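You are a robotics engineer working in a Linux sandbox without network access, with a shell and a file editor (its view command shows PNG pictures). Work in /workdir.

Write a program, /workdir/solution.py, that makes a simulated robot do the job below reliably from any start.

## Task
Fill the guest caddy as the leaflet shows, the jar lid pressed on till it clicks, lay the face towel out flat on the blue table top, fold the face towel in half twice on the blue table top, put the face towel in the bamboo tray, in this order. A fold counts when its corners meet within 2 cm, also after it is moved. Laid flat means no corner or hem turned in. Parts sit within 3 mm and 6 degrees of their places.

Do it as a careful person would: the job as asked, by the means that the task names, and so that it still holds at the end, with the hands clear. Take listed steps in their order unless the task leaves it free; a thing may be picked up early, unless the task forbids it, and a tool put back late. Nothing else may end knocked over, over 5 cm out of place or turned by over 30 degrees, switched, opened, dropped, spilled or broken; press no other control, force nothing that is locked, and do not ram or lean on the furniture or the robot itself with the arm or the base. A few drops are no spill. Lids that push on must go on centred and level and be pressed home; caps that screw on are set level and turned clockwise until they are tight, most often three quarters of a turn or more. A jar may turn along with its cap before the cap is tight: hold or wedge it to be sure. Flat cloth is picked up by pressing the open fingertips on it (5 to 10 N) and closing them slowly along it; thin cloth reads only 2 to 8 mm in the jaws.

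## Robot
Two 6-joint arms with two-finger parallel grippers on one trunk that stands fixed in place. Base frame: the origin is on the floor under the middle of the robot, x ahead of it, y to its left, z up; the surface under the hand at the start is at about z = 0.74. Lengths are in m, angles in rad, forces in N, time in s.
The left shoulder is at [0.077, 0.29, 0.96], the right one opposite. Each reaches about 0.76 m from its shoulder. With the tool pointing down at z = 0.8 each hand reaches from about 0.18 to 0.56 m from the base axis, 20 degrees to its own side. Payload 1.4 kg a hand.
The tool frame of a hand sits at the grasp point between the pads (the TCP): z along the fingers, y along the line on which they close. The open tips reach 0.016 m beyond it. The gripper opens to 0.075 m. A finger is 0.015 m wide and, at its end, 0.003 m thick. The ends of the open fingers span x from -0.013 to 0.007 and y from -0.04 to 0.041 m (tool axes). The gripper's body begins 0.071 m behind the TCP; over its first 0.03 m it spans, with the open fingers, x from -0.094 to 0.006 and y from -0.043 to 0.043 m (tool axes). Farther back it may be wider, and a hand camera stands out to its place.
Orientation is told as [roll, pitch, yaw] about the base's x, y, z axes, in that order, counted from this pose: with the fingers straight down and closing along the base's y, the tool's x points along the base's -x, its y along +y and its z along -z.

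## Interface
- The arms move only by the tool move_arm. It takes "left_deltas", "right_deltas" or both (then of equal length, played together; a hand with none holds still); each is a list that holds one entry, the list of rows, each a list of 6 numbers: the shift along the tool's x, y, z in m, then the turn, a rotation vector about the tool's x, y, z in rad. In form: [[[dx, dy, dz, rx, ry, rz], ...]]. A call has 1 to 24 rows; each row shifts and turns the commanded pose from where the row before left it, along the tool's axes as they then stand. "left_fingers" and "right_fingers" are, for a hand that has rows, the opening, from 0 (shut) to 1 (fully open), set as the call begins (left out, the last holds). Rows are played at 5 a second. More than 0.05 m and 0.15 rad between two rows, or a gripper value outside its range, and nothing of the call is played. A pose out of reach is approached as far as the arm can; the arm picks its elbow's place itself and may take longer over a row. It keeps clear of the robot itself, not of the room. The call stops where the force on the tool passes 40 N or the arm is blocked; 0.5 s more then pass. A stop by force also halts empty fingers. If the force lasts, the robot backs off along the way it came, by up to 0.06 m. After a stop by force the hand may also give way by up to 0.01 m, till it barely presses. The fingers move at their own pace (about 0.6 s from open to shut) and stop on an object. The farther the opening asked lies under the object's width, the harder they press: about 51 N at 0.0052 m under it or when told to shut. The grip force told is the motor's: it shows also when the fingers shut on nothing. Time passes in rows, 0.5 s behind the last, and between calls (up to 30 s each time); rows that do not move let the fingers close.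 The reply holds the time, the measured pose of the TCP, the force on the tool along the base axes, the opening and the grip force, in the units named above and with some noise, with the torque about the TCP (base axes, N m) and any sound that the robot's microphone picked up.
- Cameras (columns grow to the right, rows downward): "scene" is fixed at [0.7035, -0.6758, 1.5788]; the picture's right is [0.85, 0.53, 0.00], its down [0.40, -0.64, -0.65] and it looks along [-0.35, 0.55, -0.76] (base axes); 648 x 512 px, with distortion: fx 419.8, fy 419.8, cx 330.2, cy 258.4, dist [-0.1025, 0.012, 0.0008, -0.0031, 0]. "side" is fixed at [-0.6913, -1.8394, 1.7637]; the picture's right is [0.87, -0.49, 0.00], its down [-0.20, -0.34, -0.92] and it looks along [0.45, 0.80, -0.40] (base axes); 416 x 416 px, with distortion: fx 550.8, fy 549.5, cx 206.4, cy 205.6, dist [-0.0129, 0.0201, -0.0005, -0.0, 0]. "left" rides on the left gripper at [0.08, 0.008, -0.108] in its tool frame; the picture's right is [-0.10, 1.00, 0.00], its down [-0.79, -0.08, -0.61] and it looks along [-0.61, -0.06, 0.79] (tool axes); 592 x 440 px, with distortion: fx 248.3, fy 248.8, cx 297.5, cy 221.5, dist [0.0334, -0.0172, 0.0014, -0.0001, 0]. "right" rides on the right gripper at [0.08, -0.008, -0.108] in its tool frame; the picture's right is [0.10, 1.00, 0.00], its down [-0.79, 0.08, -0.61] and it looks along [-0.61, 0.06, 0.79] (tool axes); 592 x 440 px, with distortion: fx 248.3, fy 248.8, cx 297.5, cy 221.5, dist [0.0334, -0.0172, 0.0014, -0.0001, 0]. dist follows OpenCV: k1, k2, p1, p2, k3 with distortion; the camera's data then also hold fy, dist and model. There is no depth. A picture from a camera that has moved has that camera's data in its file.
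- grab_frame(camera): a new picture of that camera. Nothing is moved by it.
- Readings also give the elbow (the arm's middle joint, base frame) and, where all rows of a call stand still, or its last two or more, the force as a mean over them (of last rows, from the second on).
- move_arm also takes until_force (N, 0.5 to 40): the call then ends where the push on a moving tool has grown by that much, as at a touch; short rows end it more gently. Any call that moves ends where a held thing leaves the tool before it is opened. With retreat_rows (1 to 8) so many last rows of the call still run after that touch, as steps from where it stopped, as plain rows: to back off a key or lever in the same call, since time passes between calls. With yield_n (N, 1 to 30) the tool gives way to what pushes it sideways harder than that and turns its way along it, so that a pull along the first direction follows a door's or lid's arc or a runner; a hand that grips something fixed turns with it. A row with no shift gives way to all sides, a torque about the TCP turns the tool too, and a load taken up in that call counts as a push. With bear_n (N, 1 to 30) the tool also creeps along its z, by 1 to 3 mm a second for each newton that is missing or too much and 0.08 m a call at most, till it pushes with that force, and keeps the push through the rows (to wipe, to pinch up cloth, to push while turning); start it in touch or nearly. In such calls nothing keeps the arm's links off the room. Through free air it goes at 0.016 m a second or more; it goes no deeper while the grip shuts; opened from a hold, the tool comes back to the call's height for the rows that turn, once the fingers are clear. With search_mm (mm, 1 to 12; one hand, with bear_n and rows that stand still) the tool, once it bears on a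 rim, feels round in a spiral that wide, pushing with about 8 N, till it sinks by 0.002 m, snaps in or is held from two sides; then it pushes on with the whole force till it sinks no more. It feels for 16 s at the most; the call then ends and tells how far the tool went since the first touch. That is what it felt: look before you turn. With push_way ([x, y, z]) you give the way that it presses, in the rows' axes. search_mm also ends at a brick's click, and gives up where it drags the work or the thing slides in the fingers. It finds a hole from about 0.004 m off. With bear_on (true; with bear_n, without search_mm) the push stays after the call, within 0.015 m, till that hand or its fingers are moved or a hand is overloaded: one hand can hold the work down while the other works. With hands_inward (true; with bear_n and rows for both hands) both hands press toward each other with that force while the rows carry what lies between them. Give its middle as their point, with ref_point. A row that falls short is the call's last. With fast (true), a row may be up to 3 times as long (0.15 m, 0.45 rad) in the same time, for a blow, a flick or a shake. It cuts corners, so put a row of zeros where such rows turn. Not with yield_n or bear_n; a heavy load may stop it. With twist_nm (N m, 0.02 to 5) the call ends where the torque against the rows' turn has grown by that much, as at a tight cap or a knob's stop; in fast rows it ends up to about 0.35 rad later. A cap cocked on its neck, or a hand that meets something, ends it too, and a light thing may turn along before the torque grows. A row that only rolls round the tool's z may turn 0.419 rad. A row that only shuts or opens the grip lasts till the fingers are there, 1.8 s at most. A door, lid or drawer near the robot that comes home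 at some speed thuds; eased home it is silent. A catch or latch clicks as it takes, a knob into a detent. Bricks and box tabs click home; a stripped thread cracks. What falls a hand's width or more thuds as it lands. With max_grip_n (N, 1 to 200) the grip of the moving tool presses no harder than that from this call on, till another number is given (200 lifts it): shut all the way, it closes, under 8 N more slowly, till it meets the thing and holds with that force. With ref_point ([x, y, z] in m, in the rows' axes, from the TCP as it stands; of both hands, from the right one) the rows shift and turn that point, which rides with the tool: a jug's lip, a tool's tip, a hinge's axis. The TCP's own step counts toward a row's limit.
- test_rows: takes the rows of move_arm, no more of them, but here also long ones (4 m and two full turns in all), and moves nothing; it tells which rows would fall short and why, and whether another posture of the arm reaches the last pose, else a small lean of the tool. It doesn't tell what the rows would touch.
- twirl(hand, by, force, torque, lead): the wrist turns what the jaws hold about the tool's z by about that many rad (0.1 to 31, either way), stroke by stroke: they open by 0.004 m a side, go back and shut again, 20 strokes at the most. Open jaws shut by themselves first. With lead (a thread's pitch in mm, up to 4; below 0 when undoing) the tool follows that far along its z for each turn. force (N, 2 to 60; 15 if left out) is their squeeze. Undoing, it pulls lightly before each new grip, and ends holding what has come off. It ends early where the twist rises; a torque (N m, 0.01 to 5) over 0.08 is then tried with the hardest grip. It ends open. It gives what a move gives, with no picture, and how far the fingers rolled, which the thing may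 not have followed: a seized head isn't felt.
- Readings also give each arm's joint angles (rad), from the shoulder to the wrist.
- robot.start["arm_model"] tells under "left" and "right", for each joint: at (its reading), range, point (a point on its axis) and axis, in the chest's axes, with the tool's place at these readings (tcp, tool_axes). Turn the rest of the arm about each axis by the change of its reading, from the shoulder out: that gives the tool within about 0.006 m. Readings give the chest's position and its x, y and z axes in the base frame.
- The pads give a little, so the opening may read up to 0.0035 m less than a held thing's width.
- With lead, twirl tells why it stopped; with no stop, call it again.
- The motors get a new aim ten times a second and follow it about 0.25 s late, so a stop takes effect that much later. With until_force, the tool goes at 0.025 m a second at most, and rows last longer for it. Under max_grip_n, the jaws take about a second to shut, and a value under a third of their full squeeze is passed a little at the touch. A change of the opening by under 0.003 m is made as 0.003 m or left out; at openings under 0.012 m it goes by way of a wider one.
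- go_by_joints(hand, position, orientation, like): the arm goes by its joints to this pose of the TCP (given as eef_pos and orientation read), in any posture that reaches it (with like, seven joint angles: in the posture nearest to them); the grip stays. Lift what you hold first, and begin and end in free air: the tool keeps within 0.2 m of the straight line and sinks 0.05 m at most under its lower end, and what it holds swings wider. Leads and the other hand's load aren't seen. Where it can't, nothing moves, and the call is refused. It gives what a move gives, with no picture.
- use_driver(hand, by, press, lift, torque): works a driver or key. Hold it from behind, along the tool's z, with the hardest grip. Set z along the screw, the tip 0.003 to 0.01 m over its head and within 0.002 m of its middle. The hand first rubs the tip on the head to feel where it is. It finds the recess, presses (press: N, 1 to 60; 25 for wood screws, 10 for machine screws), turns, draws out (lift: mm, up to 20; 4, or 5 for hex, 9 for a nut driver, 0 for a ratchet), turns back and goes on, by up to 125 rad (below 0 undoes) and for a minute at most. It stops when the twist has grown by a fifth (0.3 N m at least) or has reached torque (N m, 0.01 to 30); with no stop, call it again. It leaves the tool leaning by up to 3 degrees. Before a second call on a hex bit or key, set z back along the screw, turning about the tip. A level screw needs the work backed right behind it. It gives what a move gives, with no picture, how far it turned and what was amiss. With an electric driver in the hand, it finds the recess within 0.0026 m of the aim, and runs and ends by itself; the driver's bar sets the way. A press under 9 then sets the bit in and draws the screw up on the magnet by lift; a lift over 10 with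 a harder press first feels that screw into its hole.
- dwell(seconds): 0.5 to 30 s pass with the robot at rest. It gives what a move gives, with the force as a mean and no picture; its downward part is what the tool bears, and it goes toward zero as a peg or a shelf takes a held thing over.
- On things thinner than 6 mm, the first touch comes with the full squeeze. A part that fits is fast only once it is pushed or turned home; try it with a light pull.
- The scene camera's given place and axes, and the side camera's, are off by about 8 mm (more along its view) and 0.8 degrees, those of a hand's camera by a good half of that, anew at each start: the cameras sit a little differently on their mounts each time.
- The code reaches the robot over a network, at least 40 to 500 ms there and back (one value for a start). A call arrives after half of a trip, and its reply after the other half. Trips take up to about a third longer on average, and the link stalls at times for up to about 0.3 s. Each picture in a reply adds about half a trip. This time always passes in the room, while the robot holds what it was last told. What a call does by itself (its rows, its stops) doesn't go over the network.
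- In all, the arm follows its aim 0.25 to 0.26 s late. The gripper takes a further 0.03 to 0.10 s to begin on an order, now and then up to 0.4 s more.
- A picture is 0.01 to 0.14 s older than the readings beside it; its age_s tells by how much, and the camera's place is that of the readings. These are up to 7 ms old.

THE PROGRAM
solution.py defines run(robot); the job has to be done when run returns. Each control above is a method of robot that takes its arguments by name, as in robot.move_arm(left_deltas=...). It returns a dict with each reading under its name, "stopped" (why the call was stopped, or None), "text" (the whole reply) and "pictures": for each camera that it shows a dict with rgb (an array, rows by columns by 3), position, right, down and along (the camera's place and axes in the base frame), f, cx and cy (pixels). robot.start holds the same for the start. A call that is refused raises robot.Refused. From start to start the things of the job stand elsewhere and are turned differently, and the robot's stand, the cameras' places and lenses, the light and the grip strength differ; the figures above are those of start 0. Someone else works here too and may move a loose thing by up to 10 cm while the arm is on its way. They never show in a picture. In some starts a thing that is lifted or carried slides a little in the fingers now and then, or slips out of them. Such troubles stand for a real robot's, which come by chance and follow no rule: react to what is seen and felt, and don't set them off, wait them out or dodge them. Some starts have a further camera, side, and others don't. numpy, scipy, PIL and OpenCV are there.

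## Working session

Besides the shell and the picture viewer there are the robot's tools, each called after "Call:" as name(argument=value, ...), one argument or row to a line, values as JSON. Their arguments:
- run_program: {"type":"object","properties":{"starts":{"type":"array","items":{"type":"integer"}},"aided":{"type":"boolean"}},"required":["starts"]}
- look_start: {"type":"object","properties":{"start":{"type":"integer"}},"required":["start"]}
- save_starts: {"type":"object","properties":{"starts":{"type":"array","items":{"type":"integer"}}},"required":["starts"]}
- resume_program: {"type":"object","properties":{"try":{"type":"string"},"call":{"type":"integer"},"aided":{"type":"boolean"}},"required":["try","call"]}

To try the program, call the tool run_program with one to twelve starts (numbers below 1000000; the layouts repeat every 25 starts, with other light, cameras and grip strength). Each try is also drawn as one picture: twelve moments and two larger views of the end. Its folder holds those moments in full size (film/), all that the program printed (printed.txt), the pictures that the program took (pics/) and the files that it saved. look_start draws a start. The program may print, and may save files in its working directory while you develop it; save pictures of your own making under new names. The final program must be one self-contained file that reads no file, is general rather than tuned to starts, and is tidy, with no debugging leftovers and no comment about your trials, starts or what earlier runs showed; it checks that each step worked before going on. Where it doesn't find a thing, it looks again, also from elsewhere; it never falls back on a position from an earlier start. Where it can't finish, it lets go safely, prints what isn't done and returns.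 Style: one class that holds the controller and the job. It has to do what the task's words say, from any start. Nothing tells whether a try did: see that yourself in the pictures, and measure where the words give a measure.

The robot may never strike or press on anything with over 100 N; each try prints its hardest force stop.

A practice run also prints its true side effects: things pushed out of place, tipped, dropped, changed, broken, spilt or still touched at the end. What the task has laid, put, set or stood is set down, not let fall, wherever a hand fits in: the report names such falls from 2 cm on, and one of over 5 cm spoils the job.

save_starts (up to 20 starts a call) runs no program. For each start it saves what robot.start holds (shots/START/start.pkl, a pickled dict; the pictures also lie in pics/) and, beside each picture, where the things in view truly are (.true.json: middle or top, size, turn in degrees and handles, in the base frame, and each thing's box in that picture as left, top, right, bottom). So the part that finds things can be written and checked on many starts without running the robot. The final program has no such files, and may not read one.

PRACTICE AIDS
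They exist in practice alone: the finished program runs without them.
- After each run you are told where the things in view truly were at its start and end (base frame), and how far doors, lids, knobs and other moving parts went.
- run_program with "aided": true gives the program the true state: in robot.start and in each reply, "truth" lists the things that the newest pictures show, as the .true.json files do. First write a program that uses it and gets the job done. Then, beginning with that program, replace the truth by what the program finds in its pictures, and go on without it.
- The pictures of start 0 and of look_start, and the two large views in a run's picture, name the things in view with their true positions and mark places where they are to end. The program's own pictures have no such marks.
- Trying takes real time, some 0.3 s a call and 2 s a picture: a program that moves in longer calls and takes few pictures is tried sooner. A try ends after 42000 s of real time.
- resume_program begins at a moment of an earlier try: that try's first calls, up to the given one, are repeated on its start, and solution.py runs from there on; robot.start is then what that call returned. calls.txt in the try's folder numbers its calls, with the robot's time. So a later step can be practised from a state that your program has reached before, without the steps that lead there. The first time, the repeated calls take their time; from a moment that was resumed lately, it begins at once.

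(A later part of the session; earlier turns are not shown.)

```bash
cd /workdir; grep -lE "^AttributeError" runs/0[6-8]*/log.txt runs/0[6-8]*/printed.txt; for f in $(grep -lE "^AttributeError" runs/0[6-8]*/log.txt | head -6); do grep -B5 "^AttributeError" $f | cut -c1-140 | tail -6; done
```

```text
runs/077_start676/log.txt
runs/082_start805/log.txt
runs/083_start805/log.txt
runs/077_start676/printed.txt
runs/082_start805/printed.txt
runs/083_start805/printed.txt
    ~~~~^^^^^^^^^^^^^^^^^^^^^^^^^^^^^^^^^^^^^^^^^^
  File "<string>", line 1, in <module>
  File "solution.py", line 2708, in jog
    poses = [tip_at(at(mid * aside + far * way, floor + 0.001), tool_axes(*spot.attitude)) for far in (first, last)]
                                                                           ^^^^^^^^^^^^^
AttributeError: 'NoneType' object has no attribute 'attitude'
    try: J.lay(plan, square)
         ~~~~~^^^^^^^^^^^^^^
  File "solution.py", line 2655, in g
    if tag == 'lay': log('LAY', {h: (im(o.take.tip[:2]), o.take.attitude.round(2).tolist(), o.put.attitude[:2].round(2).tolist()) for h, o i
                                                                                                                                            
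AttributeError: 'NoneType' object has no attribute 'items'
    try: J.lay(plan, square)
         ~~~~~^^^^^^^^^^^^^^
  File "solution.py", line 2655, in g
    if tag == 'lay': log('LAY', {h: (im(o.take.tip[:2]), o.take.attitude.round(2).tolist(), o.put.attitude[:2].round(2).tolist()) for h, o i
                                                                                                                                            
AttributeError: 'NoneType' object has no attribute 'items'
```

```bash
cd /workdir; dev/build.sh; rm -rf dev/src_088; cp -r src dev/src_088; cp solution.py dev/solution_088.py; grep -c "harness\|tapped" solution.py
```

```text
2605 solution.py
0
```

Call:
run_program(
  starts=[825,826,828,830,832,834,837,839,842,843,844,847],
)

```text
start 825: the program ran to its end; ended at 1367 s after 593 calls; force stops 0; side effects: none; picture: runs/088_start825/film.png
truly, at the start (base frame, m): tooth mug middle [0.365, 0.333, 0.782], turned 165.0 degrees; balm jar middle [0.416, 0.023, 0.767], turned 94.0 degrees; soap dish middle [0.3, 0.161, 0.753], turned 81.0 degrees; lotion bottle middle [0.307, 0.259, 0.784], turned -132.0 degrees; guest soap middle [0.312, 0.464, 0.751], turned 69.0 degrees; jar lid middle [0.263, 0.392, 0.747], turned -100.0 degrees; face towel middle [0.434, -0.104, 0.761], its own corners [[0.502, -0.007, 0.743], [0.468, -0.152, 0.743], [0.454, -0.204, 0.745], [0.321, -0.012, 0.748]], 33% lying open; blue table top top [0.58, -0.07, 0.74], turned -90.0 degrees; bamboo tray top [0.405, -0.42, 0.745], turned -90.0 degrees; guest caddy middle [0.48, 0.24, 0.751], turned -90.0 degrees; leaflet middle [0.69, 0.199, 0.873], turned -93.0 degrees; bamboo tray middle [0.405, -0.42, 0.751], turned -90.0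 degrees
truly, at the end (base frame, m): tooth mug middle [0.479, 0.334, 0.79], turned 117.0 degrees; balm jar middle [0.479, 0.274, 0.775], turned 95.0 degrees; soap dish middle [0.479, 0.21, 0.761], turned 90.0 degrees; lotion bottle middle [0.48, 0.146, 0.792], turned -132.0 degrees; guest soap middle [0.481, 0.21, 0.775], turned 89.0 degrees; jar lid middle [0.479, 0.274, 0.802], turned -152.0 degrees; face towel middle [0.409, -0.421, 0.757], its own corners [[0.335, -0.483, 0.756], [0.341, -0.489, 0.753], [0.343, -0.486, 0.748], [0.351, -0.486, 0.772]], 27% lying open; blue table top top [0.58, -0.07, 0.74], turned -90.0 degrees; bamboo tray top [0.405, -0.42, 0.745], turned -90.0 degrees; bamboo tray middle [0.405, -0.42, 0.751], turned -90.0 degrees; guest caddy middle [0.48, 0.24, 0.751], turned -90.0 degrees
The towel is laid flat.
The towel is folded once.
The towel is folded twice.
The towel is not neatly in the tray, so it is spread out again.
The towel is laid flat.
The towel is folded once.
The towel is folded twice.
The towel is not neatly in the tray, so it is spread out again.
The towel is laid flat.
The towel is folded once.
The towel is folded twice.
The towel is in the tray.
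The job is done.

start 826: the program ran to its end; ended at 1145 s after 495 calls; force stops 0; side effects: none; picture: runs/088_start826/film.png
truly, at the start (base frame, m): tooth mug middle [0.414, 0.314, 0.782], turned -97.0 degrees; balm jar middle [0.3, 0.327, 0.767], turned -106.0 degrees; soap dish middle [0.385, 0.088, 0.753], turned -152.0 degrees; lotion bottle middle [0.445, 0.168, 0.784], turned -90.0 degrees; guest soap middle [0.39, 0.394, 0.751], turned -112.0 degrees; jar lid middle [0.341, 0.194, 0.747], turned -49.0 degrees; face towel middle [0.512, -0.199, 0.762], its own corners [[0.58, -0.107, 0.743], [0.553, -0.245, 0.743], [0.546, -0.296, 0.744], [0.394, -0.121, 0.749]], 31% lying open; blue table top top [0.63, -0.12, 0.74], turned -90.0 degrees; bamboo tray top [0.455, -0.47, 0.745], turned -90.0 degrees; guest caddy middle [0.53, 0.19, 0.751], turned -90.0 degrees
truly, at the end (base frame, m): tooth mug middle [0.53, 0.283, 0.79], turned -138.0 degrees; balm jar middle [0.529, 0.224, 0.775], turned -137.0 degrees; soap dish middle [0.53, 0.159, 0.761], turned -90.0 degrees; lotion bottle middle [0.53, 0.096, 0.792], turned -90.0 degrees; guest soap middle [0.529, 0.158, 0.775], turned -90.0 degrees; jar lid middle [0.529, 0.224, 0.802], turned -48.0 degrees; face towel middle [0.456, -0.461, 0.757], its own corners [[0.403, -0.54, 0.77], [0.401, -0.522, 0.748], [0.394, -0.533, 0.75], [0.388, -0.537, 0.756]], 27% lying open; blue table top top [0.63, -0.12, 0.74], turned -90.0 degrees; bamboo tray top [0.455, -0.47, 0.745], turned -90.0 degrees; bamboo tray middle [0.455, -0.47, 0.751], turned -90.0 degrees; guest caddy middle [0.53, 0.19, 0.751], turned -90.0 degrees
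The towel is laid flat.
The towel is not neatly folded once, so it is spread out again.
The towel is laid flat.
The towel is folded once.
The towel is not neatly folded twice, so it is spread out again.
The towel is laid flat.
The towel is folded once.
The towel is folded twice.
The towel is in the tray.
The job is done.

start 828: the program ran to its end; ended at 952 s after 407 calls; force stops 0; side effects: none; picture: runs/088_start828/film.png
truly, at the start (base frame, m): tooth mug middle [0.283, 0.421, 0.782], turned 94.0 degrees; balm jar middle [0.324, 0.348, 0.767], turned 14.0 degrees; soap dish middle [0.31, 0.159, 0.753], turned -7.0 degrees; lotion bottle middle [0.242, 0.086, 0.784], turned -118.0 degrees; guest soap middle [0.23, 0.29, 0.751], turned 10.0 degrees; jar lid middle [0.292, 0.515, 0.747], turned 51.0 degrees; face towel middle [0.388, 0.011, 0.76], its own corners [[0.429, 0.119, 0.743], [0.445, -0.023, 0.743], [0.453, -0.076, 0.749], [0.249, 0.05, 0.748]], 35% lying open; blue table top top [0.53, 0.03, 0.74], turned -90.0 degrees; bamboo tray top [0.355, -0.32, 0.745], turned -90.0 degrees; guest caddy middle [0.43, 0.34, 0.751], turned -90.0 degrees; leaflet middle [0.617, 0.28, 0.873], turned -95.0 degrees; bamboo tray middle [0.355, -0.32, 0.751], turned -90.0 degrees
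truly, at the end (base frame, m): tooth mug middle [0.429, 0.434, 0.79], turned 131.0 degrees; balm jar middle [0.43, 0.374, 0.775], turned 3.0 degrees; soap dish middle [0.429, 0.309, 0.761], turned -90.0 degrees; lotion bottle middle [0.431, 0.246, 0.792], turned -98.0 degrees; guest soap middle [0.43, 0.309, 0.775], turned 90.0 degrees; jar lid middle [0.43, 0.374, 0.802], turned 19.0 degrees; face towel middle [0.354, -0.318, 0.757], its own corners [[0.288, -0.392, 0.755], [0.298, -0.388, 0.775], [0.305, -0.388, 0.748], [0.29, -0.394, 0.748]], 27% lying open; blue table top top [0.53, 0.03, 0.74], turned -90.0 degrees; bamboo tray top [0.355, -0.32, 0.745], turned -90.0 degrees; bamboo tray middle [0.355, -0.32, 0.751], turned -90.0 degrees; guest caddy middle [0.43, 0.34, 0.751], turned -90.0 degrees; leaflet middle [0.617, 0.28, 0.873], turned -95.0 degrees
Towel: the towel is not where it was seen
The towel is laid flat.
The towel is folded once.
The towel is not neatly folded twice, so it is spread out again.
The towel is laid flat.
The towel is folded once.
The towel is folded twice.
The towel is in the tray.
The job is done.

start 830: the program ran to its end; ended at 7343 s after 3277 calls; force stops 0; side effects: none; picture: runs/088_start830/film.png
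truly, at the start (base frame, m): tooth mug middle [0.503, 0.474, 0.782], turned 108.0 degrees; balm jar middle [0.438, 0.261, 0.767], turned 117.0 degrees; soap dish middle [0.465, 0.056, 0.753], turned 84.0 degrees; lotion bottle middle [0.424, 0.136, 0.784], turned 97.0 degrees; guest soap middle [0.595, 0.512, 0.751], turned 34.0 degrees; jar lid middle [0.36, 0.222, 0.747], turned -13.0 degrees; face towel middle [0.608, -0.051, 0.761], its own corners [[0.676, 0.053, 0.743], [0.651, -0.097, 0.743], [0.648, -0.15, 0.746], [0.486, 0.02, 0.748]], 33% lying open; blue table top top [0.68, -0.02, 0.74], turned -90.0 degrees; bamboo tray top [0.505, -0.37, 0.745], turned -90.0 degrees; bamboo tray middle [0.505, -0.37, 0.751], turned -90.0 degrees; guest caddy middle [0.58, 0.29, 0.751], turned -90.0 degrees
truly, at the end (base frame, m): tooth mug middle [0.579, 0.384, 0.79], turned 74.0 degrees; balm jar middle [0.58, 0.323, 0.775], turned 116.0 degrees; soap dish middle [0.579, 0.259, 0.761], turned 90.0 degrees; lotion bottle middle [0.581, 0.196, 0.792], turned 109.0 degrees; guest soap middle [0.58, 0.258, 0.775], turned 90.0 degrees; jar lid middle [0.58, 0.323, 0.802], turned 3.0 degrees; face towel middle [0.513, -0.36, 0.757], its own corners [[0.439, -0.412, 0.748], [0.437, -0.415, 0.754], [0.431, -0.419, 0.767], [0.447, -0.424, 0.777]], 27% lying open; blue table top top [0.68, -0.02, 0.74], turned -90.0 degrees; bamboo tray top [0.505, -0.37, 0.745], turned -90.0 degrees; bamboo tray middle [0.505, -0.37, 0.751], turned -90.0 degrees; guest caddy middle [0.58, 0.29, 0.751], turned -90.0 degrees
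.
The towel is laid flat.
The towel is folded once.
The towel is not neatly folded twice, so it is spread out again.
Towel: the towel is not where it was seen
The towel is laid flat.
The towel is folded once.
The towel is not neatly folded twice, so it is spread out again.
The towel is laid flat.
The towel is not neatly folded once, so it is spread out again.
The towel is laid flat.
The towel is folded once.
The towel is not neatly folded twice, so it is spread out again.
The towel is laid flat.
The towel is folded once.
The towel is not neatly folded twice, so it is spread out again.
Towel: missed the towel
Towel: missed the towel
Towel: stopped in row 3 (right hand): the held thing left the tool; the commanded pose is now the measured one
The towel is laid flat.
The towel is folded once.
The towel is not neatly folded twice, so it is spread out again.
Towel: the left hand cannot reach [0.591 0.079 0.8  ]
The towel is laid flat.
Towel: missed the towel
The towel is laid flat.
The towel is folded once.
The towel is not neatly folded twice, so it is spread out again.
Towel: stopped in row 21 (right hand): the held thing left the tool; the commanded pose is now the measured one
The towel is laid flat.
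The towel is folded once.
The towel is folded twice.
The towel is not neatly in the tray, so it is spread out again.
The towel is laid flat.
The towel is not neatly folded once, so it is spread out again.
The towel is laid flat.
The towel is not neatly folded once, so it is spread out again.
The towel is laid flat.
Towel: missed the towel
The towel is laid flat.
Towel: missed the towel
The towel is laid flat.
Towel: missed the towel
The towel is laid flat.
Towel: the towel is pleated between the fingers
The towel is laid flat.
Towel: missed the towel
The towel is laid flat.
Towel: missed the towel
The towel is laid flat.
Towel: the towel is pleated between the fingers
The towel is laid flat.
The towel is folded once.
The towel is not neatly folded twice, so it is spread out again.
The towel is laid flat.
The towel is folded once.
The towel is not neatly folded twice, so it is spread out again.
The towel is laid flat.
The towel is folded once.
The towel is not neatly folded twice, so it is spread out again.
Towel: missed the towel
The towel is laid flat.
The towel is folded once.
The towel is not neatly folded twice, so it is spread out again.
The towel is laid flat.
The towel is folded once.
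The towel is folded twice.
The towel is in the tray.
The job is done.

start 832: the program ran to its end; ended at 5470 s after 2440 calls; force stops 0; side effects: none; picture: runs/088_start832/film.png
truly, at the start (base frame, m): tooth mug middle [0.402, 0.377, 0.782], turned 29.0 degrees; balm jar middle [0.385, 0.21, 0.767], turned -111.0 degrees; soap dish middle [0.301, 0.107, 0.753], turned -19.0 degrees; lotion bottle middle [0.39, 0.054, 0.784], turned 155.0 degrees; guest soap middle [0.266, 0.242, 0.751], turned -28.0 degrees; jar lid middle [0.286, 0.332, 0.747], turned 150.0 degrees; face towel middle [0.444, -0.266, 0.759], its own corners [[0.523, -0.179, 0.743], [0.472, -0.318, 0.743], [0.454, -0.371, 0.747], [0.342, -0.162, 0.749]], 35% lying open; blue table top top [0.58, -0.17, 0.74], turned -90.0 degrees; bamboo tray top [0.405, -0.52, 0.745], turned -90.0 degrees; guest caddy middle [0.48, 0.14, 0.751], turned -90.0 degrees
truly, at the end (base frame, m): tooth mug middle [0.479, 0.234, 0.79], turned -16.0 degrees; balm jar middle [0.479, 0.174, 0.775], turned -135.0 degrees; soap dish middle [0.48, 0.11, 0.761], turned 90.0 degrees; lotion bottle middle [0.48, 0.046, 0.792], turned 150.0 degrees; guest soap middle [0.48, 0.111, 0.775], turned -90.0 degrees; jar lid middle [0.479, 0.174, 0.802], turned -177.0 degrees; face towel middle [0.411, -0.516, 0.757], its own corners [[0.335, -0.581, 0.761], [0.338, -0.575, 0.755], [0.34, -0.571, 0.75], [0.345, -0.583, 0.77]], 27% lying open; blue table top top [0.58, -0.17, 0.74], turned -90.0 degrees; bamboo tray top [0.405, -0.52, 0.745], turned -90.0 degrees; bamboo tray middle [0.405, -0.52, 0.751], turned -90.0 degrees; guest caddy middle [0.48, 0.141, 0.751], turned -90.0 degrees
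The towel is laid flat.
The towel is folded once.
The towel is not neatly folded twice, so it is spread out again.
The towel is laid flat.
The towel is folded once.
The towel is folded twice.
The towel is not neatly in the tray, so it is spread out again.
The towel is laid flat.
The towel is folded once.
The towel is folded twice.
The towel is not neatly in the tray, so it is spread out again.
The towel is laid flat.
Towel: missed the towel
The towel is laid flat.
The towel is not neatly folded once, so it is spread out again.
The towel is laid flat.
The towel is not neatly folded once, so it is spread out again.
The towel is laid flat.
The towel is folded once.
The towel is folded twice.
The towel is not neatly in the tray, so it is spread out again.
The towel is laid flat.
The towel is folded once.
The towel is not neatly folded twice, so it is spread out again.
The towel is laid flat.
The towel is folded once.
The towel is folded twice.
The towel is not neatly in the tray, so it is spread out again.
Towel: the right hand cannot reach [ 0.346 -0.576  0.815]
Towel: the towel is not where it was seen
Towel: the left hand cannot reach [ 0.495 -0.199  0.797]
The towel is laid flat.
The towel is folded once.
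The towel is not neatly folded twice, so it is spread out again.
The towel is laid flat.
The towel is not neatly folded once, so it is spread out again.
The towel is laid flat.
The towel is folded once.
The towel is not neatly folded twice, so it is spread out again.
The towel is laid flat.
The towel is folded once.
The towel is not neatly folded twice, so it is spread out again.
The towel is laid flat.
The towel is folded once.
The towel is folded twice.
The towel is not neatly in the tray, so it is spread out again.
The towel is laid flat.
The towel is folded once.
The towel is not neatly folded twice, so it is spread out again.
The towel is laid flat.
Towel: missed the towel
The towel is laid flat.
The towel is folded once.
The towel is folded twice.
The towel is not neatly in the tray, so it is spread out again.
The towel is laid flat.
The towel is folded once.
The towel is folded twice.
The towel is in the tray.
The job is done.

start 834: the program ran to its end; ended at 461 s after 251 calls; force stops 0; side effects: none; picture: runs/088_start834/film.png
truly, at the start (base frame, m): tooth mug middle [0.336, 0.505, 0.782], turned 138.0 degrees; balm jar middle [0.28, 0.387, 0.767], turned -77.0 degrees; soap dish middle [0.347, 0.092, 0.753], turned -51.0 degrees; lotion bottle middle [0.371, 0.318, 0.784], turned 155.0 degrees; guest soap middle [0.344, 0.243, 0.751], turned 46.0 degrees; jar lid middle [0.382, 0.41, 0.747], turned -50.0 degrees; face towel middle [0.541, -0.078, 0.763], its own corners [[0.6, 0.021, 0.743], [0.583, -0.121, 0.743], [0.581, -0.174, 0.744], [0.414, -0.01, 0.749]], 33% lying open; blue table top top [0.58, -0.02, 0.74], turned -90.0 degrees; bamboo tray top [0.405, -0.37, 0.745], turned -90.0 degrees; guest caddy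 middle [0.48, 0.29, 0.751], turned -90.0 degrees; bamboo tray middle [0.405, -0.37, 0.751], turned -90.0 degrees
truly, at the end (base frame, m): tooth mug middle [0.479, 0.383, 0.79], turned 171.0 degrees; balm jar middle [0.48, 0.323, 0.775], turned -130.0 degrees; soap dish middle [0.479, 0.259, 0.761], turned -90.0 degrees; lotion bottle middle [0.48, 0.196, 0.792], turned 149.0 degrees; guest soap middle [0.48, 0.26, 0.775], turned 90.0 degrees; jar lid middle [0.48, 0.323, 0.802], turned -66.0 degrees; face towel middle [0.407, -0.374, 0.757], its own corners [[0.352, -0.437, 0.768], [0.347, -0.445, 0.748], [0.343, -0.448, 0.753], [0.336, -0.442, 0.759]], 28% lying open; blue table top top [0.58, -0.02, 0.74], turned -90.0 degrees; bamboo tray top [0.405, -0.37, 0.745], turned -90.0 degrees; bamboo tray middle [0.405, -0.37, 0.751], turned -90.0 degrees; guest caddy middle [0.48, 0.29, 0.751], turned -90.0 degrees
The towel is laid flat.
The towel is folded once.
The towel is folded twice.
The towel is in the tray.
The job is done.

start 837: the program ran to its end; ended at 820 s after 408 calls; force stops 0; side effects: none; picture: runs/088_start837/film.png
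truly, at the start (base frame, m): tooth mug middle [0.352, 0.337, 0.782], turned 45.0 degrees; balm jar middle [0.351, 0.467, 0.767], turned 78.0 degrees; soap dish middle [0.39, 0.111, 0.753], turned -121.0 degrees; lotion bottle middle [0.351, 0.252, 0.784], turned -18.0 degrees; guest soap middle [0.258, 0.302, 0.751], turned -134.0 degrees; jar lid middle [0.4, 0.546, 0.747], turned -27.0 degrees; face towel middle [0.514, -0.058, 0.759], its own corners [[0.514, 0.051, 0.743], [0.569, -0.082, 0.743], [0.575, -0.148, 0.743], [0.378, -0.017, 0.748]], 36% lying open; blue table top top [0.58, 0.03, 0.74], turned -90.0 degrees; bamboo tray top [0.405, -0.32, 0.745], turned -90.0 degrees; guest caddy middle [0.48, 0.34, 0.751], turned -90.0 degrees; bamboo tray middle [0.405, -0.32, 0.751], turned -90.0 degrees
truly, at the end (base frame, m): tooth mug middle [0.479, 0.434, 0.79], turned 90.0 degrees; balm jar middle [0.479, 0.374, 0.775], turned 36.0 degrees; soap dish middle [0.479, 0.31, 0.761], turned -90.0 degrees; lotion bottle middle [0.48, 0.246, 0.792], turned -16.0 degrees; guest soap middle [0.481, 0.309, 0.775], turned -91.0 degrees; jar lid middle [0.479, 0.374, 0.802], turned -30.0 degrees; face towel middle [0.403, -0.318, 0.757], its own corners [[0.339, -0.388, 0.752], [0.337, -0.391, 0.757], [0.347, -0.391, 0.769], [0.348, -0.383, 0.748]], 27% lying open; blue table top top [0.58, 0.03, 0.74], turned -90.0 degrees; bamboo tray top [0.405, -0.322, 0.745], turned -91.0 degrees; bamboo tray middle [0.405, -0.322, 0.751], turned -91.0 degrees; guest caddy middle [0.48, 0.34, 0.751], turned -90.0 degrees
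Towel: the towel is not where it was seen
The towel is laid flat.
The towel is folded once.
The towel is not neatly folded twice, so it is spread out again.
The towel is laid flat.
The towel is folded once.
The towel is folded twice.
The towel is in the tray.
The job is done.

start 839: the program ran to its end; ended at 1321 s after 624 calls; force stops 0; side effects: none; picture: runs/088_start839/film.png
truly, at the start (base frame, m): tooth mug middle [0.526, 0.366, 0.782], turned -93.0 degrees; balm jar middle [0.424, 0.162, 0.767], turned -160.0 degrees; soap dish middle [0.408, 0.074, 0.753], turned -96.0 degrees; lotion bottle middle [0.392, -0.122, 0.784], turned -141.0 degrees; guest soap middle [0.427, 0.244, 0.751], turned -62.0 degrees; jar lid middle [0.303, 0.202, 0.747], turned -13.0 degrees; face towel middle [0.551, -0.247, 0.762], its own corners [[0.617, -0.15, 0.743], [0.588, -0.293, 0.743], [0.582, -0.344, 0.747], [0.439, -0.16, 0.749]], 33% lying open; blue table top top [0.63, -0.17, 0.74], turned -90.0 degrees; bamboo tray top [0.455, -0.52, 0.745], turned -90.0 degrees; bamboo tray middle [0.455, -0.52, 0.751], turned -90.0 degrees
truly, at the end (base frame, m): tooth mug middle [0.53, 0.233, 0.79], turned -131.0 degrees; balm jar middle [0.529, 0.174, 0.775], turned -165.0 degrees; soap dish middle [0.53, 0.109, 0.761], turned -91.0 degrees; lotion bottle middle [0.53, 0.047, 0.792], turned -128.0 degrees; guest soap middle [0.531, 0.107, 0.775], turned -90.0 degrees; jar lid middle [0.529, 0.174, 0.802], turned 18.0 degrees; face towel middle [0.46, -0.516, 0.757], its own corners [[0.397, -0.589, 0.752], [0.394, -0.593, 0.756], [0.406, -0.593, 0.77], [0.405, -0.584, 0.748]], 27% lying open; blue table top top [0.63, -0.17,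 0.74], turned -90.0 degrees; bamboo tray top [0.455, -0.52, 0.745], turned -90.0 degrees; bamboo tray middle [0.455, -0.52, 0.751], turned -90.0 degrees; guest caddy middle [0.53, 0.14, 0.751], turned -90.0 degrees
Towel: stopped in row 19 (right hand): the held thing left the tool; the commanded pose is now the measured one
The towel is laid flat.
The towel is folded once.
The towel is not neatly folded twice, so it is spread out again.
The towel is laid flat.
The towel is folded once.
The towel is not neatly folded twice, so it is spread out again.
Towel: the towel is not where it was seen
Towel: the left hand cannot reach [ 0.56  -0.151  0.797]
The towel is laid flat.
The towel is folded once.
The towel is folded twice.
The towel is in the tray.
The job is done.

start 842: the program ran to its end; ended at 920 s after 453 calls; force stops 0; side effects: none; picture: runs/088_start842/film.png
truly, at the start (base frame, m): tooth mug middle [0.318, 0.429, 0.782], turned 77.0 degrees; balm jar middle [0.219, 0.012, 0.767], turned 111.0 degrees; soap dish middle [0.4, 0.019, 0.753], turned 29.0 degrees; lotion bottle middle [0.276, 0.306, 0.784], turned 39.0 degrees; guest soap middle [0.273, 0.158, 0.751], turned -150.0 degrees; jar lid middle [0.206, 0.251, 0.747], turned 155.0 degrees; face towel middle [0.491, -0.131, 0.761], its own corners [[0.516, -0.013, 0.743], [0.539, -0.163, 0.743], [0.546, -0.219, 0.748], [0.359, -0.08, 0.748]], 33% lying open; blue table top top [0.53, -0.07, 0.74], turned -90.0 degrees; bamboo tray top [0.355, -0.42, 0.745], turned -90.0 degrees; guest caddy middle [0.43, 0.24, 0.751], turned -90.0 degrees; bamboo tray middle [0.355, -0.42, 0.751], turned -90.0 degrees; leaflet middle [0.617, 0.293, 0.873], turned -96.0 degrees
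truly, at the end (base frame, m): tooth mug middle [0.429, 0.333, 0.79], turned 22.0 degrees; balm jar middle [0.429, 0.273, 0.775], turned 180.0 degrees; soap dish middle [0.429, 0.209, 0.761], turned 90.0 degrees; lotion bottle middle [0.429, 0.145, 0.792], turned 28.0 degrees; guest soap middle [0.431, 0.209, 0.775], turned -89.0 degrees; jar lid middle [0.429, 0.273, 0.802], turned -143.0 degrees; face towel middle [0.359, -0.421, 0.756], its own corners [[0.285, -0.486, 0.754], [0.299, -0.492, 0.748], [0.295, -0.483, 0.766], [0.281, -0.486, 0.762]], 28% lying open; blue table top top [0.53, -0.07, 0.74], turned -90.0 degrees; bamboo tray top [0.354, -0.423, 0.745], turned -90.0 degrees; bamboo tray middle [0.354, -0.423, 0.751], turned -90.0 degrees; guest caddy middle [0.43, 0.24, 0.751], turned -90.0 degrees; leaflet middle [0.617, 0.293, 0.873], turned -96.0 degrees
The towel is laid flat.
Towel: missed the towel
The towel is laid flat.
The towel is not neatly folded once, so it is spread out again.
The towel is laid flat.
The towel is folded once.
The towel is folded twice.
The towel is in the tray.
The job is done.

start 843: the program ran to its end; ended at 1424 s after 678 calls; force stops 0; side effects: none; picture: runs/088_start843/film.png
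truly, at the start (base frame, m): tooth mug middle [0.337, 0.38, 0.782], turned -12.0 degrees; balm jar middle [0.302, 0.181, 0.767], turned 73.0 degrees; soap dish middle [0.267, -0.04, 0.753], turned -130.0 degrees; lotion bottle middle [0.365, -0.004, 0.784], turned -22.0 degrees; guest soap middle [0.193, 0.207, 0.751], turned 4.0 degrees; jar lid middle [0.263, 0.327, 0.747], turned -3.0 degrees; face towel middle [0.497, -0.147, 0.761], its own corners [[0.545, -0.034, 0.743], [0.545, -0.183, 0.743], [0.549, -0.239, 0.745], [0.368, -0.09, 0.748]], 33% lying open; blue table top top [0.53, -0.12, 0.74], turned -90.0 degrees; bamboo tray top [0.355, -0.47, 0.745], turned -90.0 degrees; guest caddy middle [0.43, 0.19, 0.751], turned -90.0 degrees; bamboo tray middle [0.355, -0.47, 0.751], turned -90.0 degrees
truly, at the end (base frame, m): tooth mug middle [0.429, 0.283, 0.79], turned -54.0 degrees; balm jar middle [0.429, 0.224, 0.775], turned 65.0 degrees; soap dish middle [0.429, 0.159, 0.761], turned -90.0 degrees; lotion bottle middle [0.43, 0.096, 0.792], turned -17.0 degrees; guest soap middle [0.429, 0.157, 0.775], turned 89.0 degrees; jar lid middle [0.429, 0.224, 0.802], turned 70.0 degrees; face towel middle [0.363, -0.467, 0.757], its own corners [[0.301, -0.539, 0.766], [0.289, -0.534, 0.766], [0.299, -0.536, 0.753], [0.306, -0.532, 0.748]], 26% lying open; blue table top top [0.53, -0.12, 0.74], turned -90.0 degrees; bamboo tray top [0.355, -0.47, 0.745], turned -90.0 degrees; bamboo tray middle [0.355, -0.47, 0.751], turned -90.0 degrees; guest caddy middle [0.43, 0.19, 0.751], turned -90.0 degrees
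Caddy: the fingers have no room to let go of the soap
The towel is laid flat.
The towel is not neatly folded once, so it is spread out again.
The towel is laid flat.
The towel is folded once.
The towel is not neatly folded twice, so it is spread out again.
The towel is laid flat.
The towel is folded once.
The towel is not neatly folded twice, so it is spread out again.
The towel is laid flat.
The towel is folded once.
The towel is folded twice.
The towel is in the tray.
The job is done.

start 844: the program ran to its end; ended at 7852 s after 3282 calls; force stops 0; side effects: none; picture: runs/088_start844/film.png
truly, at the start (base frame, m): tooth mug middle [0.393, 0.108, 0.782], turned -100.0 degrees; balm jar middle [0.497, -0.1, 0.767], turned -79.0 degrees; soap dish middle [0.46, 0.018, 0.753], turned -122.0 degrees; lotion bottle middle [0.432, -0.077, 0.784], turned 73.0 degrees; guest soap middle [0.36, 0.19, 0.751], turned 4.0 degrees; jar lid middle [0.371, 0.323, 0.747], turned 70.0 degrees; face towel middle [0.562, -0.273, 0.76], its own corners [[0.584, -0.156, 0.743], [0.615, -0.299, 0.743], [0.628, -0.35, 0.747], [0.421, -0.234, 0.747]], 34% lying open; blue table top top [0.68, -0.17, 0.74], turned -90.0 degrees; bamboo tray top [0.505, -0.52, 0.745], turned -90.0 degrees; bamboo tray middle [0.505, -0.52, 0.751], turned -90.0 degrees
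truly, at the end (base frame, m): tooth mug middle [0.58, 0.235, 0.79], turned -109.0 degrees; balm jar middle [0.58, 0.174, 0.775], turned -72.0 degrees; soap dish middle [0.58, 0.109, 0.761], turned -91.0 degrees; lotion bottle middle [0.58, 0.046, 0.792], turned 82.0 degrees; guest soap middle [0.582, 0.109, 0.775], turned 90.0 degrees; jar lid middle [0.58, 0.174, 0.802], turned 64.0 degrees; face towel middle [0.516, -0.221, 0.748], its own corners [[0.639, -0.359, 0.743], [0.425, -0.375, 0.743], [0.414, -0.091, 0.743], [0.626, -0.061, 0.743]], 72% lying open; blue table top top [0.68, -0.17, 0.74], turned -90.0 degrees; bamboo tray top [0.505, -0.52, 0.745], turned -90.0 degrees; bamboo tray middle [0.505, -0.52, 0.751], turned -90.0 degrees
The towel is laid flat.
The towel is folded once.
The towel is not neatly folded twice, so it is spread out again.
The towel is laid flat.
The towel is folded once.
The towel is folded twice.
The towel is not neatly in the tray, so it is spread out again.
The towel is laid flat.
The towel is not neatly folded once, so it is spread out again.
The towel is laid flat.
The towel is folded once.
The towel is not neatly folded twice, so it is spread out again.
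Towel: stopped in row 24 (right hand): the held thing left the tool; the commanded pose is now the measured one
The towel is laid flat.
The towel is folded once.
The towel is not neatly folded twice, so it is spread out again.
The towel is laid flat.
The towel is not neatly folded once, so it is spread out again.
Towel: the towel is not where it was seen
Towel: missed the towel
Towel: the towel is not where it was seen
Towel: the towel is not where it was seen
Towel: the towel is not where it was seen
Towel: the towel is not where it was seen
Towel: the towel is not where it was seen
The towel is laid flat.
Towel: the towel is pleated between the fingers
Towel: stopped in row 15 (right hand): the held thing left the tool; the commanded pose is now the measured one
The towel is laid flat.
Towel: missed the towel
The towel is laid flat.
The towel is folded once.
The towel is folded twice.
The towel is not neatly in the tray, so it is spread out again.
The towel is laid flat.
Towel: missed the towel
Giving up: the towel is not folded and in the tray.  Not done: fold the towel and put it in the tray

start 847: the program ran to its end; ended at 8975 s after 3537 calls; force stops 3, the hardest at 48 N; side effects: none; picture: runs/088_start847/film.png
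truly, at the start (base frame, m): tooth mug middle [0.509, 0.397, 0.782], turned -148.0 degrees; balm jar middle [0.465, 0.228, 0.767], turned -82.0 degrees; soap dish middle [0.382, 0.166, 0.753], turned -118.0 degrees; lotion bottle middle [0.409, -0.053, 0.784], turned -62.0 degrees; guest soap middle [0.451, 0.303, 0.751], turned -56.0 degrees; jar lid middle [0.359, 0.295, 0.747], turned 161.0 degrees; face towel middle [0.512, -0.163, 0.761], its own corners [[0.564, -0.047, 0.743], [0.557, -0.204, 0.743], [0.56, -0.257, 0.744], [0.383, -0.108, 0.749]], 33% lying open; blue table top top [0.68, -0.12, 0.74], turned -90.0 degrees; bamboo tray top [0.505, -0.47, 0.745], turned -90.0 degrees
truly, at the end (base frame, m): tooth mug middle [0.579, 0.284, 0.79], turned 174.0 degrees; balm jar middle [0.579, 0.224, 0.775], turned -79.0 degrees; soap dish middle [0.579, 0.16, 0.761], turned -90.0 degrees; lotion bottle middle [0.579, 0.096, 0.792], turned -50.0 degrees; guest soap middle [0.582, 0.159, 0.775], turned -90.0 degrees; jar lid middle [0.579, 0.224, 0.802], turned 153.0 degrees; face towel middle [0.416, -0.155, 0.753], its own corners [[0.387, -0.125, 0.743], [0.526, -0.109, 0.743], [0.37, -0.327, 0.771], [0.526, -0.169, 0.743]], 42% lying open; blue table top top [0.68, -0.12, 0.74], turned -90.0 degrees; bamboo tray top [0.502, -0.471, 0.745], turned -90.0 degrees; bamboo tray middle [0.502, -0.471, 0.751], turned -90.0 degrees; guest caddy middle [0.58, 0.19, 0.751], turned -90.0 degrees
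, so it is spread out again.
The towel is laid flat.
The towel is folded once.
The towel is folded twice.
The towel is not neatly in the tray, so it is spread out again.
Towel: the towel is not where it was seen
Towel: stopped in row 7 (right hand): the held thing left the tool; the commanded pose is now the measured one
Towel: the towel is not where it was seen
Towel: the towel is not where it was seen
Towel: stopped in row 19 (left hand): the held thing left the tool; the commanded pose is now the measured one
The towel is laid flat.
The towel is folded once.
The towel is not neatly folded twice, so it is spread out again.
The towel is laid flat.
Towel: missed the towel
The towel is laid flat.
Towel: missed the towel
The towel is laid flat.
The towel is not neatly folded once, so it is spread out again.
The towel is laid flat.
The towel is folded once.
The towel is not neatly folded twice, so it is spread out again.
The towel is laid flat.
The towel is folded once.
The towel is not neatly folded twice, so it is spread out again.
Towel: the left hand cannot reach [ 0.615 -0.041  0.797]
The towel is laid flat.
The towel is folded once.
The towel is not neatly folded twice, so it is spread out again.
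The towel is laid flat.
The towel is folded once.
The towel is folded twice.
The towel is not neatly in the tray, so it is spread out again.
Towel: the towel is not where it was seen
Towel: the towel is not where it was seen
The towel is laid flat.
The towel is not neatly folded once, so it is spread out again.
Towel: the towel is not where it was seen
Towel: the left hand cannot reach [ 0.629 -0.081  0.797]
The towel is laid flat.
Towel: stopped in row 3 (right hand): the force on the tool passed its limit at 48 N (the readings are from after the stop); the commanded pose is now the measured one
Towel: missed the towel
Towel: the towel is not where it was seen
Towel: the towel is not where it was seen
The towel is laid flat.
The towel is not neatly folded once, so it is spread out again.
Towel: missed the towel
Towel: the towel is not where it was seen
Towel: stopped in row 20 (left hand): the held thing left the tool; the commanded pose is now the measured one
The towel is laid flat.
The towel is folded once.
The towel is folded twice.
Towel: missed a layer of the towel
The towel is folded twice.
The towel is not neatly in the tray, so it is spread out again.
Giving up: the towel is not folded and in the tray.  Not done: fold the towel and put it in the tray
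```

```bash
cd /workdir; ls runs/088_start844 runs/088_start844/film; ls runs/088_start844/pics | wc -l; ls runs/088_start844/pics | sed -n '300,306p'; sed -n '1000,1012p' runs/088_start844/calls.txt | cut -c1-250; df -h . | tail -1; cat dev/lks.sh; cat dev/lk.py | cut -c1-200
```

```text
runs/088_start844:
calls.txt
film
film.png
pics
printed.txt
solution.py

runs/088_start844/film:
00_0s.png
01_106s.png
02_345s.png
03_750s.png
04_1152s.png
05_1771s.png
06_2690s.png
07_3309s.png
08_4079s.png
09_5019s.png
10_6499s.png
11_7852s.png
1376
1568_left.png
1569_right.json
1569_right.png
157_left.json
157_left.png
1583_right.json
1583_right.png
1000 2306.1 s move_arm
1001 2308.3 s move_arm
1002 2308.4 s grab_frame
1003 2311.0 s move_arm
1004 2315.4 s move_arm
1005 2315.5 s grab_frame
1006 2324.1 s move_arm
1007 2324.2 s grab_frame
1008 2324.4 s grab_frame
1009 2325.4 s move_arm
1010 2326.6 s move_arm
1011 2327.8 s move_arm
1012 2330.0 s move_arm
/dev/vda        252G   18G   64G  22% /
#!/bin/bash
# lks.sh RUN START [from] [count]: top views of the looks
n=$(grep -E '\] see_towel' /workdir/runs/$1_start$2/log.txt | sed -E 's/^\[([0-9]+) .*/\1/' | awk -v a=${3:-0} '$1>=a' | head -${4:-24} | sed "s/^/$1_$2:/")
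python t_top.py 0.2 ${5:-5} $n
from lib import *
import re,ast
LOOKS=[e for f in sorted(glob.glob('/workdir/dev/looks_*.pkl')) for e in pickle.load(open(f,'rb')) if e['truth']]
def kind(steps):
    if not steps: return 'first'
    t=' '.join(steps)
    k='lay' if '] LAY' in t else 'tugH' if re.search(r'STEP tug \(0.3',t) else 'tugL' if 'STEP tug' in t else (re.findall(r'STEP (\w+)',t) or ['first'])[0]
    return k+'!'*('TROUBLE' in t)
def ends(steps,tag):
    for l in steps or []:
        m=re.match(r'\[(\d+) \d+\] (\S+) (\[\[.*?\]\]) open (\S+) .*wide (\d+) \[(.*?)\] (.*)',l)
        if m and m[2].endswith(tag) and m[2][:4]!='down': return np.array(ast.literal_eval(m[3]))/1e3,float(m[4]),np.array(ast.literal_eval(m[7])).reshape(-1,3)/1e3
for e in LOOKS:
    e['cl']=Record(**e['cloth']); e['kind']=kind(e['before']); e['next']=kind(e['after']) if e['after'] else None; e['c']=np.array(e['truth']['own_corners']); e['open']=e['truth']['lies_open']
def label(e,xy,r=.028):
    d=norm(e['c'][:,:2]-xy); return int(d.argmin()) if d.min()<r and np.sort(d)[1]>d.min()+.015 else -1
def show(es,cols=6,Z=.6,note=lambda e:''):
    ims=[]
    for e in es:
        o=cv2.imdecode(e['pic'],1); cl=e['cl']; px=lambda p:tuple(((cl.middle+.22-np.array(p)[:2])*1000)[::-1].astype(int).tolist())
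        for c in cloth_corners(cl): cv2.line(o,px(c.xy),px(c.xy+.025*c.inward),(255,0,0),2)
        for i,c in enumerate(e['c']): cv2.circle(o,px(c),4,(0,0,255),-1)
        for k,h in enumerate(sorted(hems(cl),key=lambda h:h.doubt)[:2]): cv2.putText(o,'%.1f'%h.doubt,px((h.ends[0].xy+h.ends[1].xy)/2),0,.7,(0,0,0),2)
        l=next((l for l in e['after'] or [] if '] LAY' in l),None)
        if l:
            for h,(t,a,b) in ast.literal_eval(l.split('LAY',1)[1].strip()).items():
                t=np.array(t)/1e3; y=.021*yawed(a[0])[:2,1]; cv2.line(o,px(t-y),px(t+y),(0,140,0) if h=='left' else (200,0,200),3)
        q=ends(e['after'],'.end'); o=cv2.resize(o,None,fx=Z,fy=Z)
        ims.append(cv2.putText(o,'%s:%d %.2f>%s %s %s'%(e['run'][2:3]+'_'+e['run'][9:],e['call'],e['open'],e['next'],q and q[1],note(e)),(2,14),0,.42,(0,0,200),1))
    while len(ims)%cols: ims.append(ims[0]*0)
    cv2.imwrite('/workdir/view/a.png',np.vstack([np.hstack(ims[i:i+cols]) for i in range(0,len(ims),cols)]))
ARMS={}
def job(e):
    J=GuestCaddyJob.__new__(GuestCaddyJob); vars(J).update(pickle.loads(e['state']))
    if not ARMS: ARMS.update(GuestCaddyJob(Fake(pickle.load(open('/workdir/shots/0/start.pkl','rb')))).arms)
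    J.arms=ARMS; vars(J).setdefault('tried',[]); vars(J).setdefault('sag',dict.fromkeys(HANDS,np.zeros(6))); vars(J).setdefault('lag',dict.fromkeys(HANDS,LAG)); return J
def good_hems(e): return [h for h in hems(e['cl']) if min(l:=[label(e,c.xy) for c in h.ends])>=0 and (l[0]-l[1])%2]
```

View /workdir/runs/088_start844/film.png

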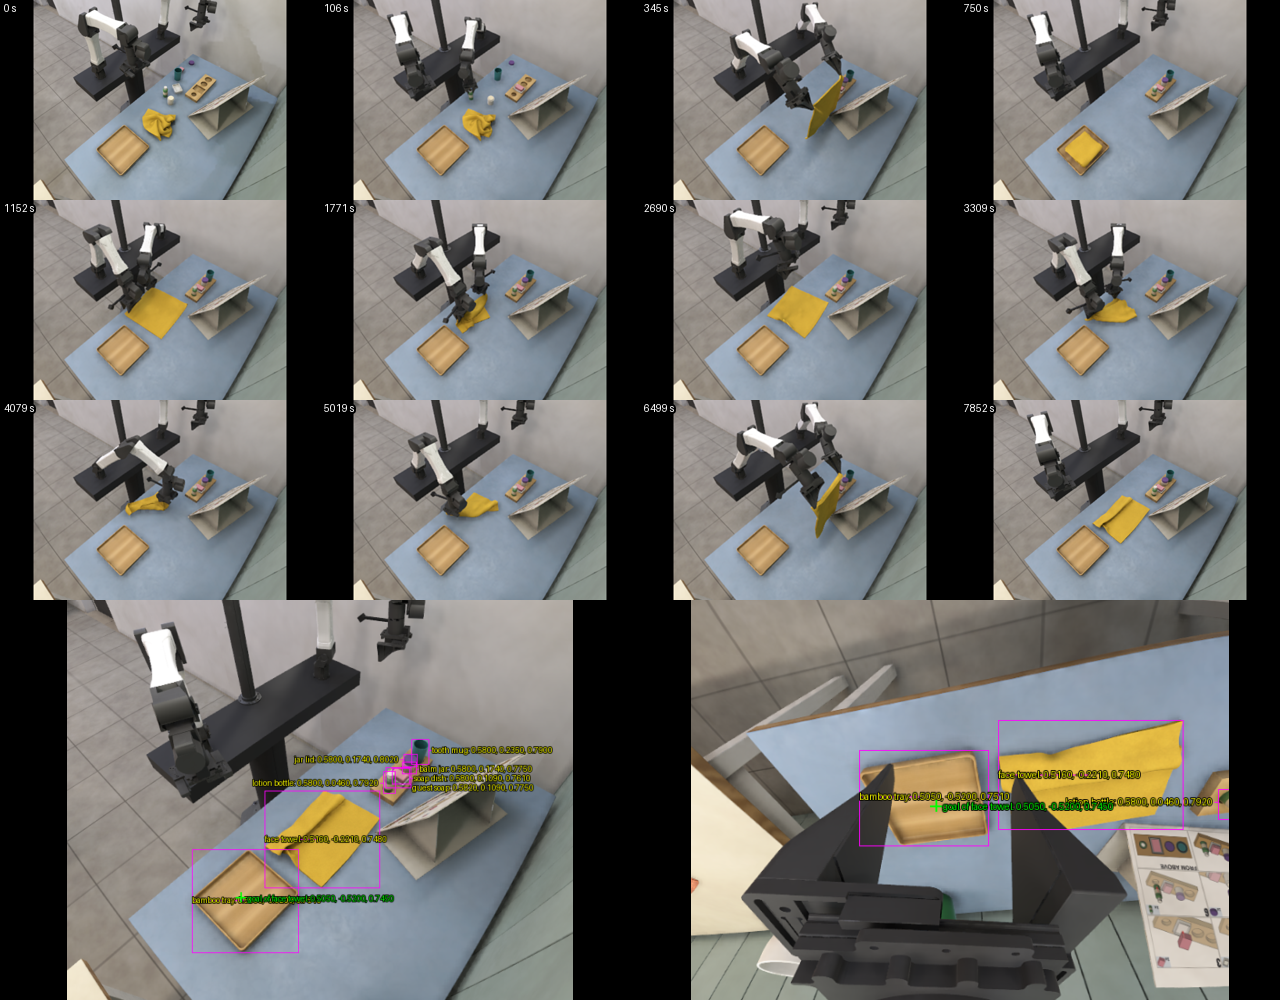

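```bash
cd /workdir/dev; cat ../runs/088_start844/pics/1569_right.json | cut -c1-600; cat > tops.py <<'EOF'
# tops.py RUNDIR first count [cols] [all]: top views of the high pictures of a clean run
import sys,glob,json,cv2,numpy as np
from lib import *
d='/workdir/runs/'+sys.argv[1]; first,count=int(sys.argv[2]),int(sys.argv[3]); cols=int(sys.argv[4]) if len(sys.argv)>4 else 8
T={int(l.split()[0]):float(l.split()[1]) for l in open(d+'/calls.txt') if l[0].isdigit()}
fs=sorted((int(f.split('/')[-1].split('_')[0]),f) for f in glob.glob(d+'/pics/*.json') if 'left' in f or 'right' in f)
G=np.moveaxis(np.mgrid[0.76:0.22:-0.003,0.12:-0.5:-0.003],0,-1)+[0,float(sys.argv[5]) if len(sys.argv)>5 else 0]; ims=[]; last=-99
for n,f in fs:
    if n<first: continue
    j=json.load(open(f))
    if j['position'][2]<0.97: continue
    if n-last<7: last=n; continue
    last=n
    j['rgb']=cv2.imread(f[:-4]+'png'); v=make_view(j)
    im=sample(v.rgb,project(v,np.insert(G,2,.744,-1))).astype(np.uint8)
    ims.append(cv2.putText(im,'%d %ds'%(n,T.get(n,0)),(2,12),0,.42,(0,0,255),1))
    if len(ims)==count: break
while len(ims)%cols: ims.append(ims[0]*0)
cv2.imwrite('/workdir/view/a.png',np.vstack([np.hstack(ims[i:i+cols]) for i in range(0,len(ims),cols)]))
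EOF
python tops.py 088_start844 1100 56 8
```

```text
{"position": [0.2704, -0.2028, 0.9189], "right": [0.9509, 0.3086, -0.0217], "down": [0.2511, -0.729, 0.6368], "along": [0.1808, -0.611, -0.7707], "f": 248.3, "cx": 297.5, "cy": 221.5, "fy": 248.8, "dist": [0.0334, -0.0172, 0.0014, -0.0001, 0], "model": "radial", "age_s": 0.049}
```

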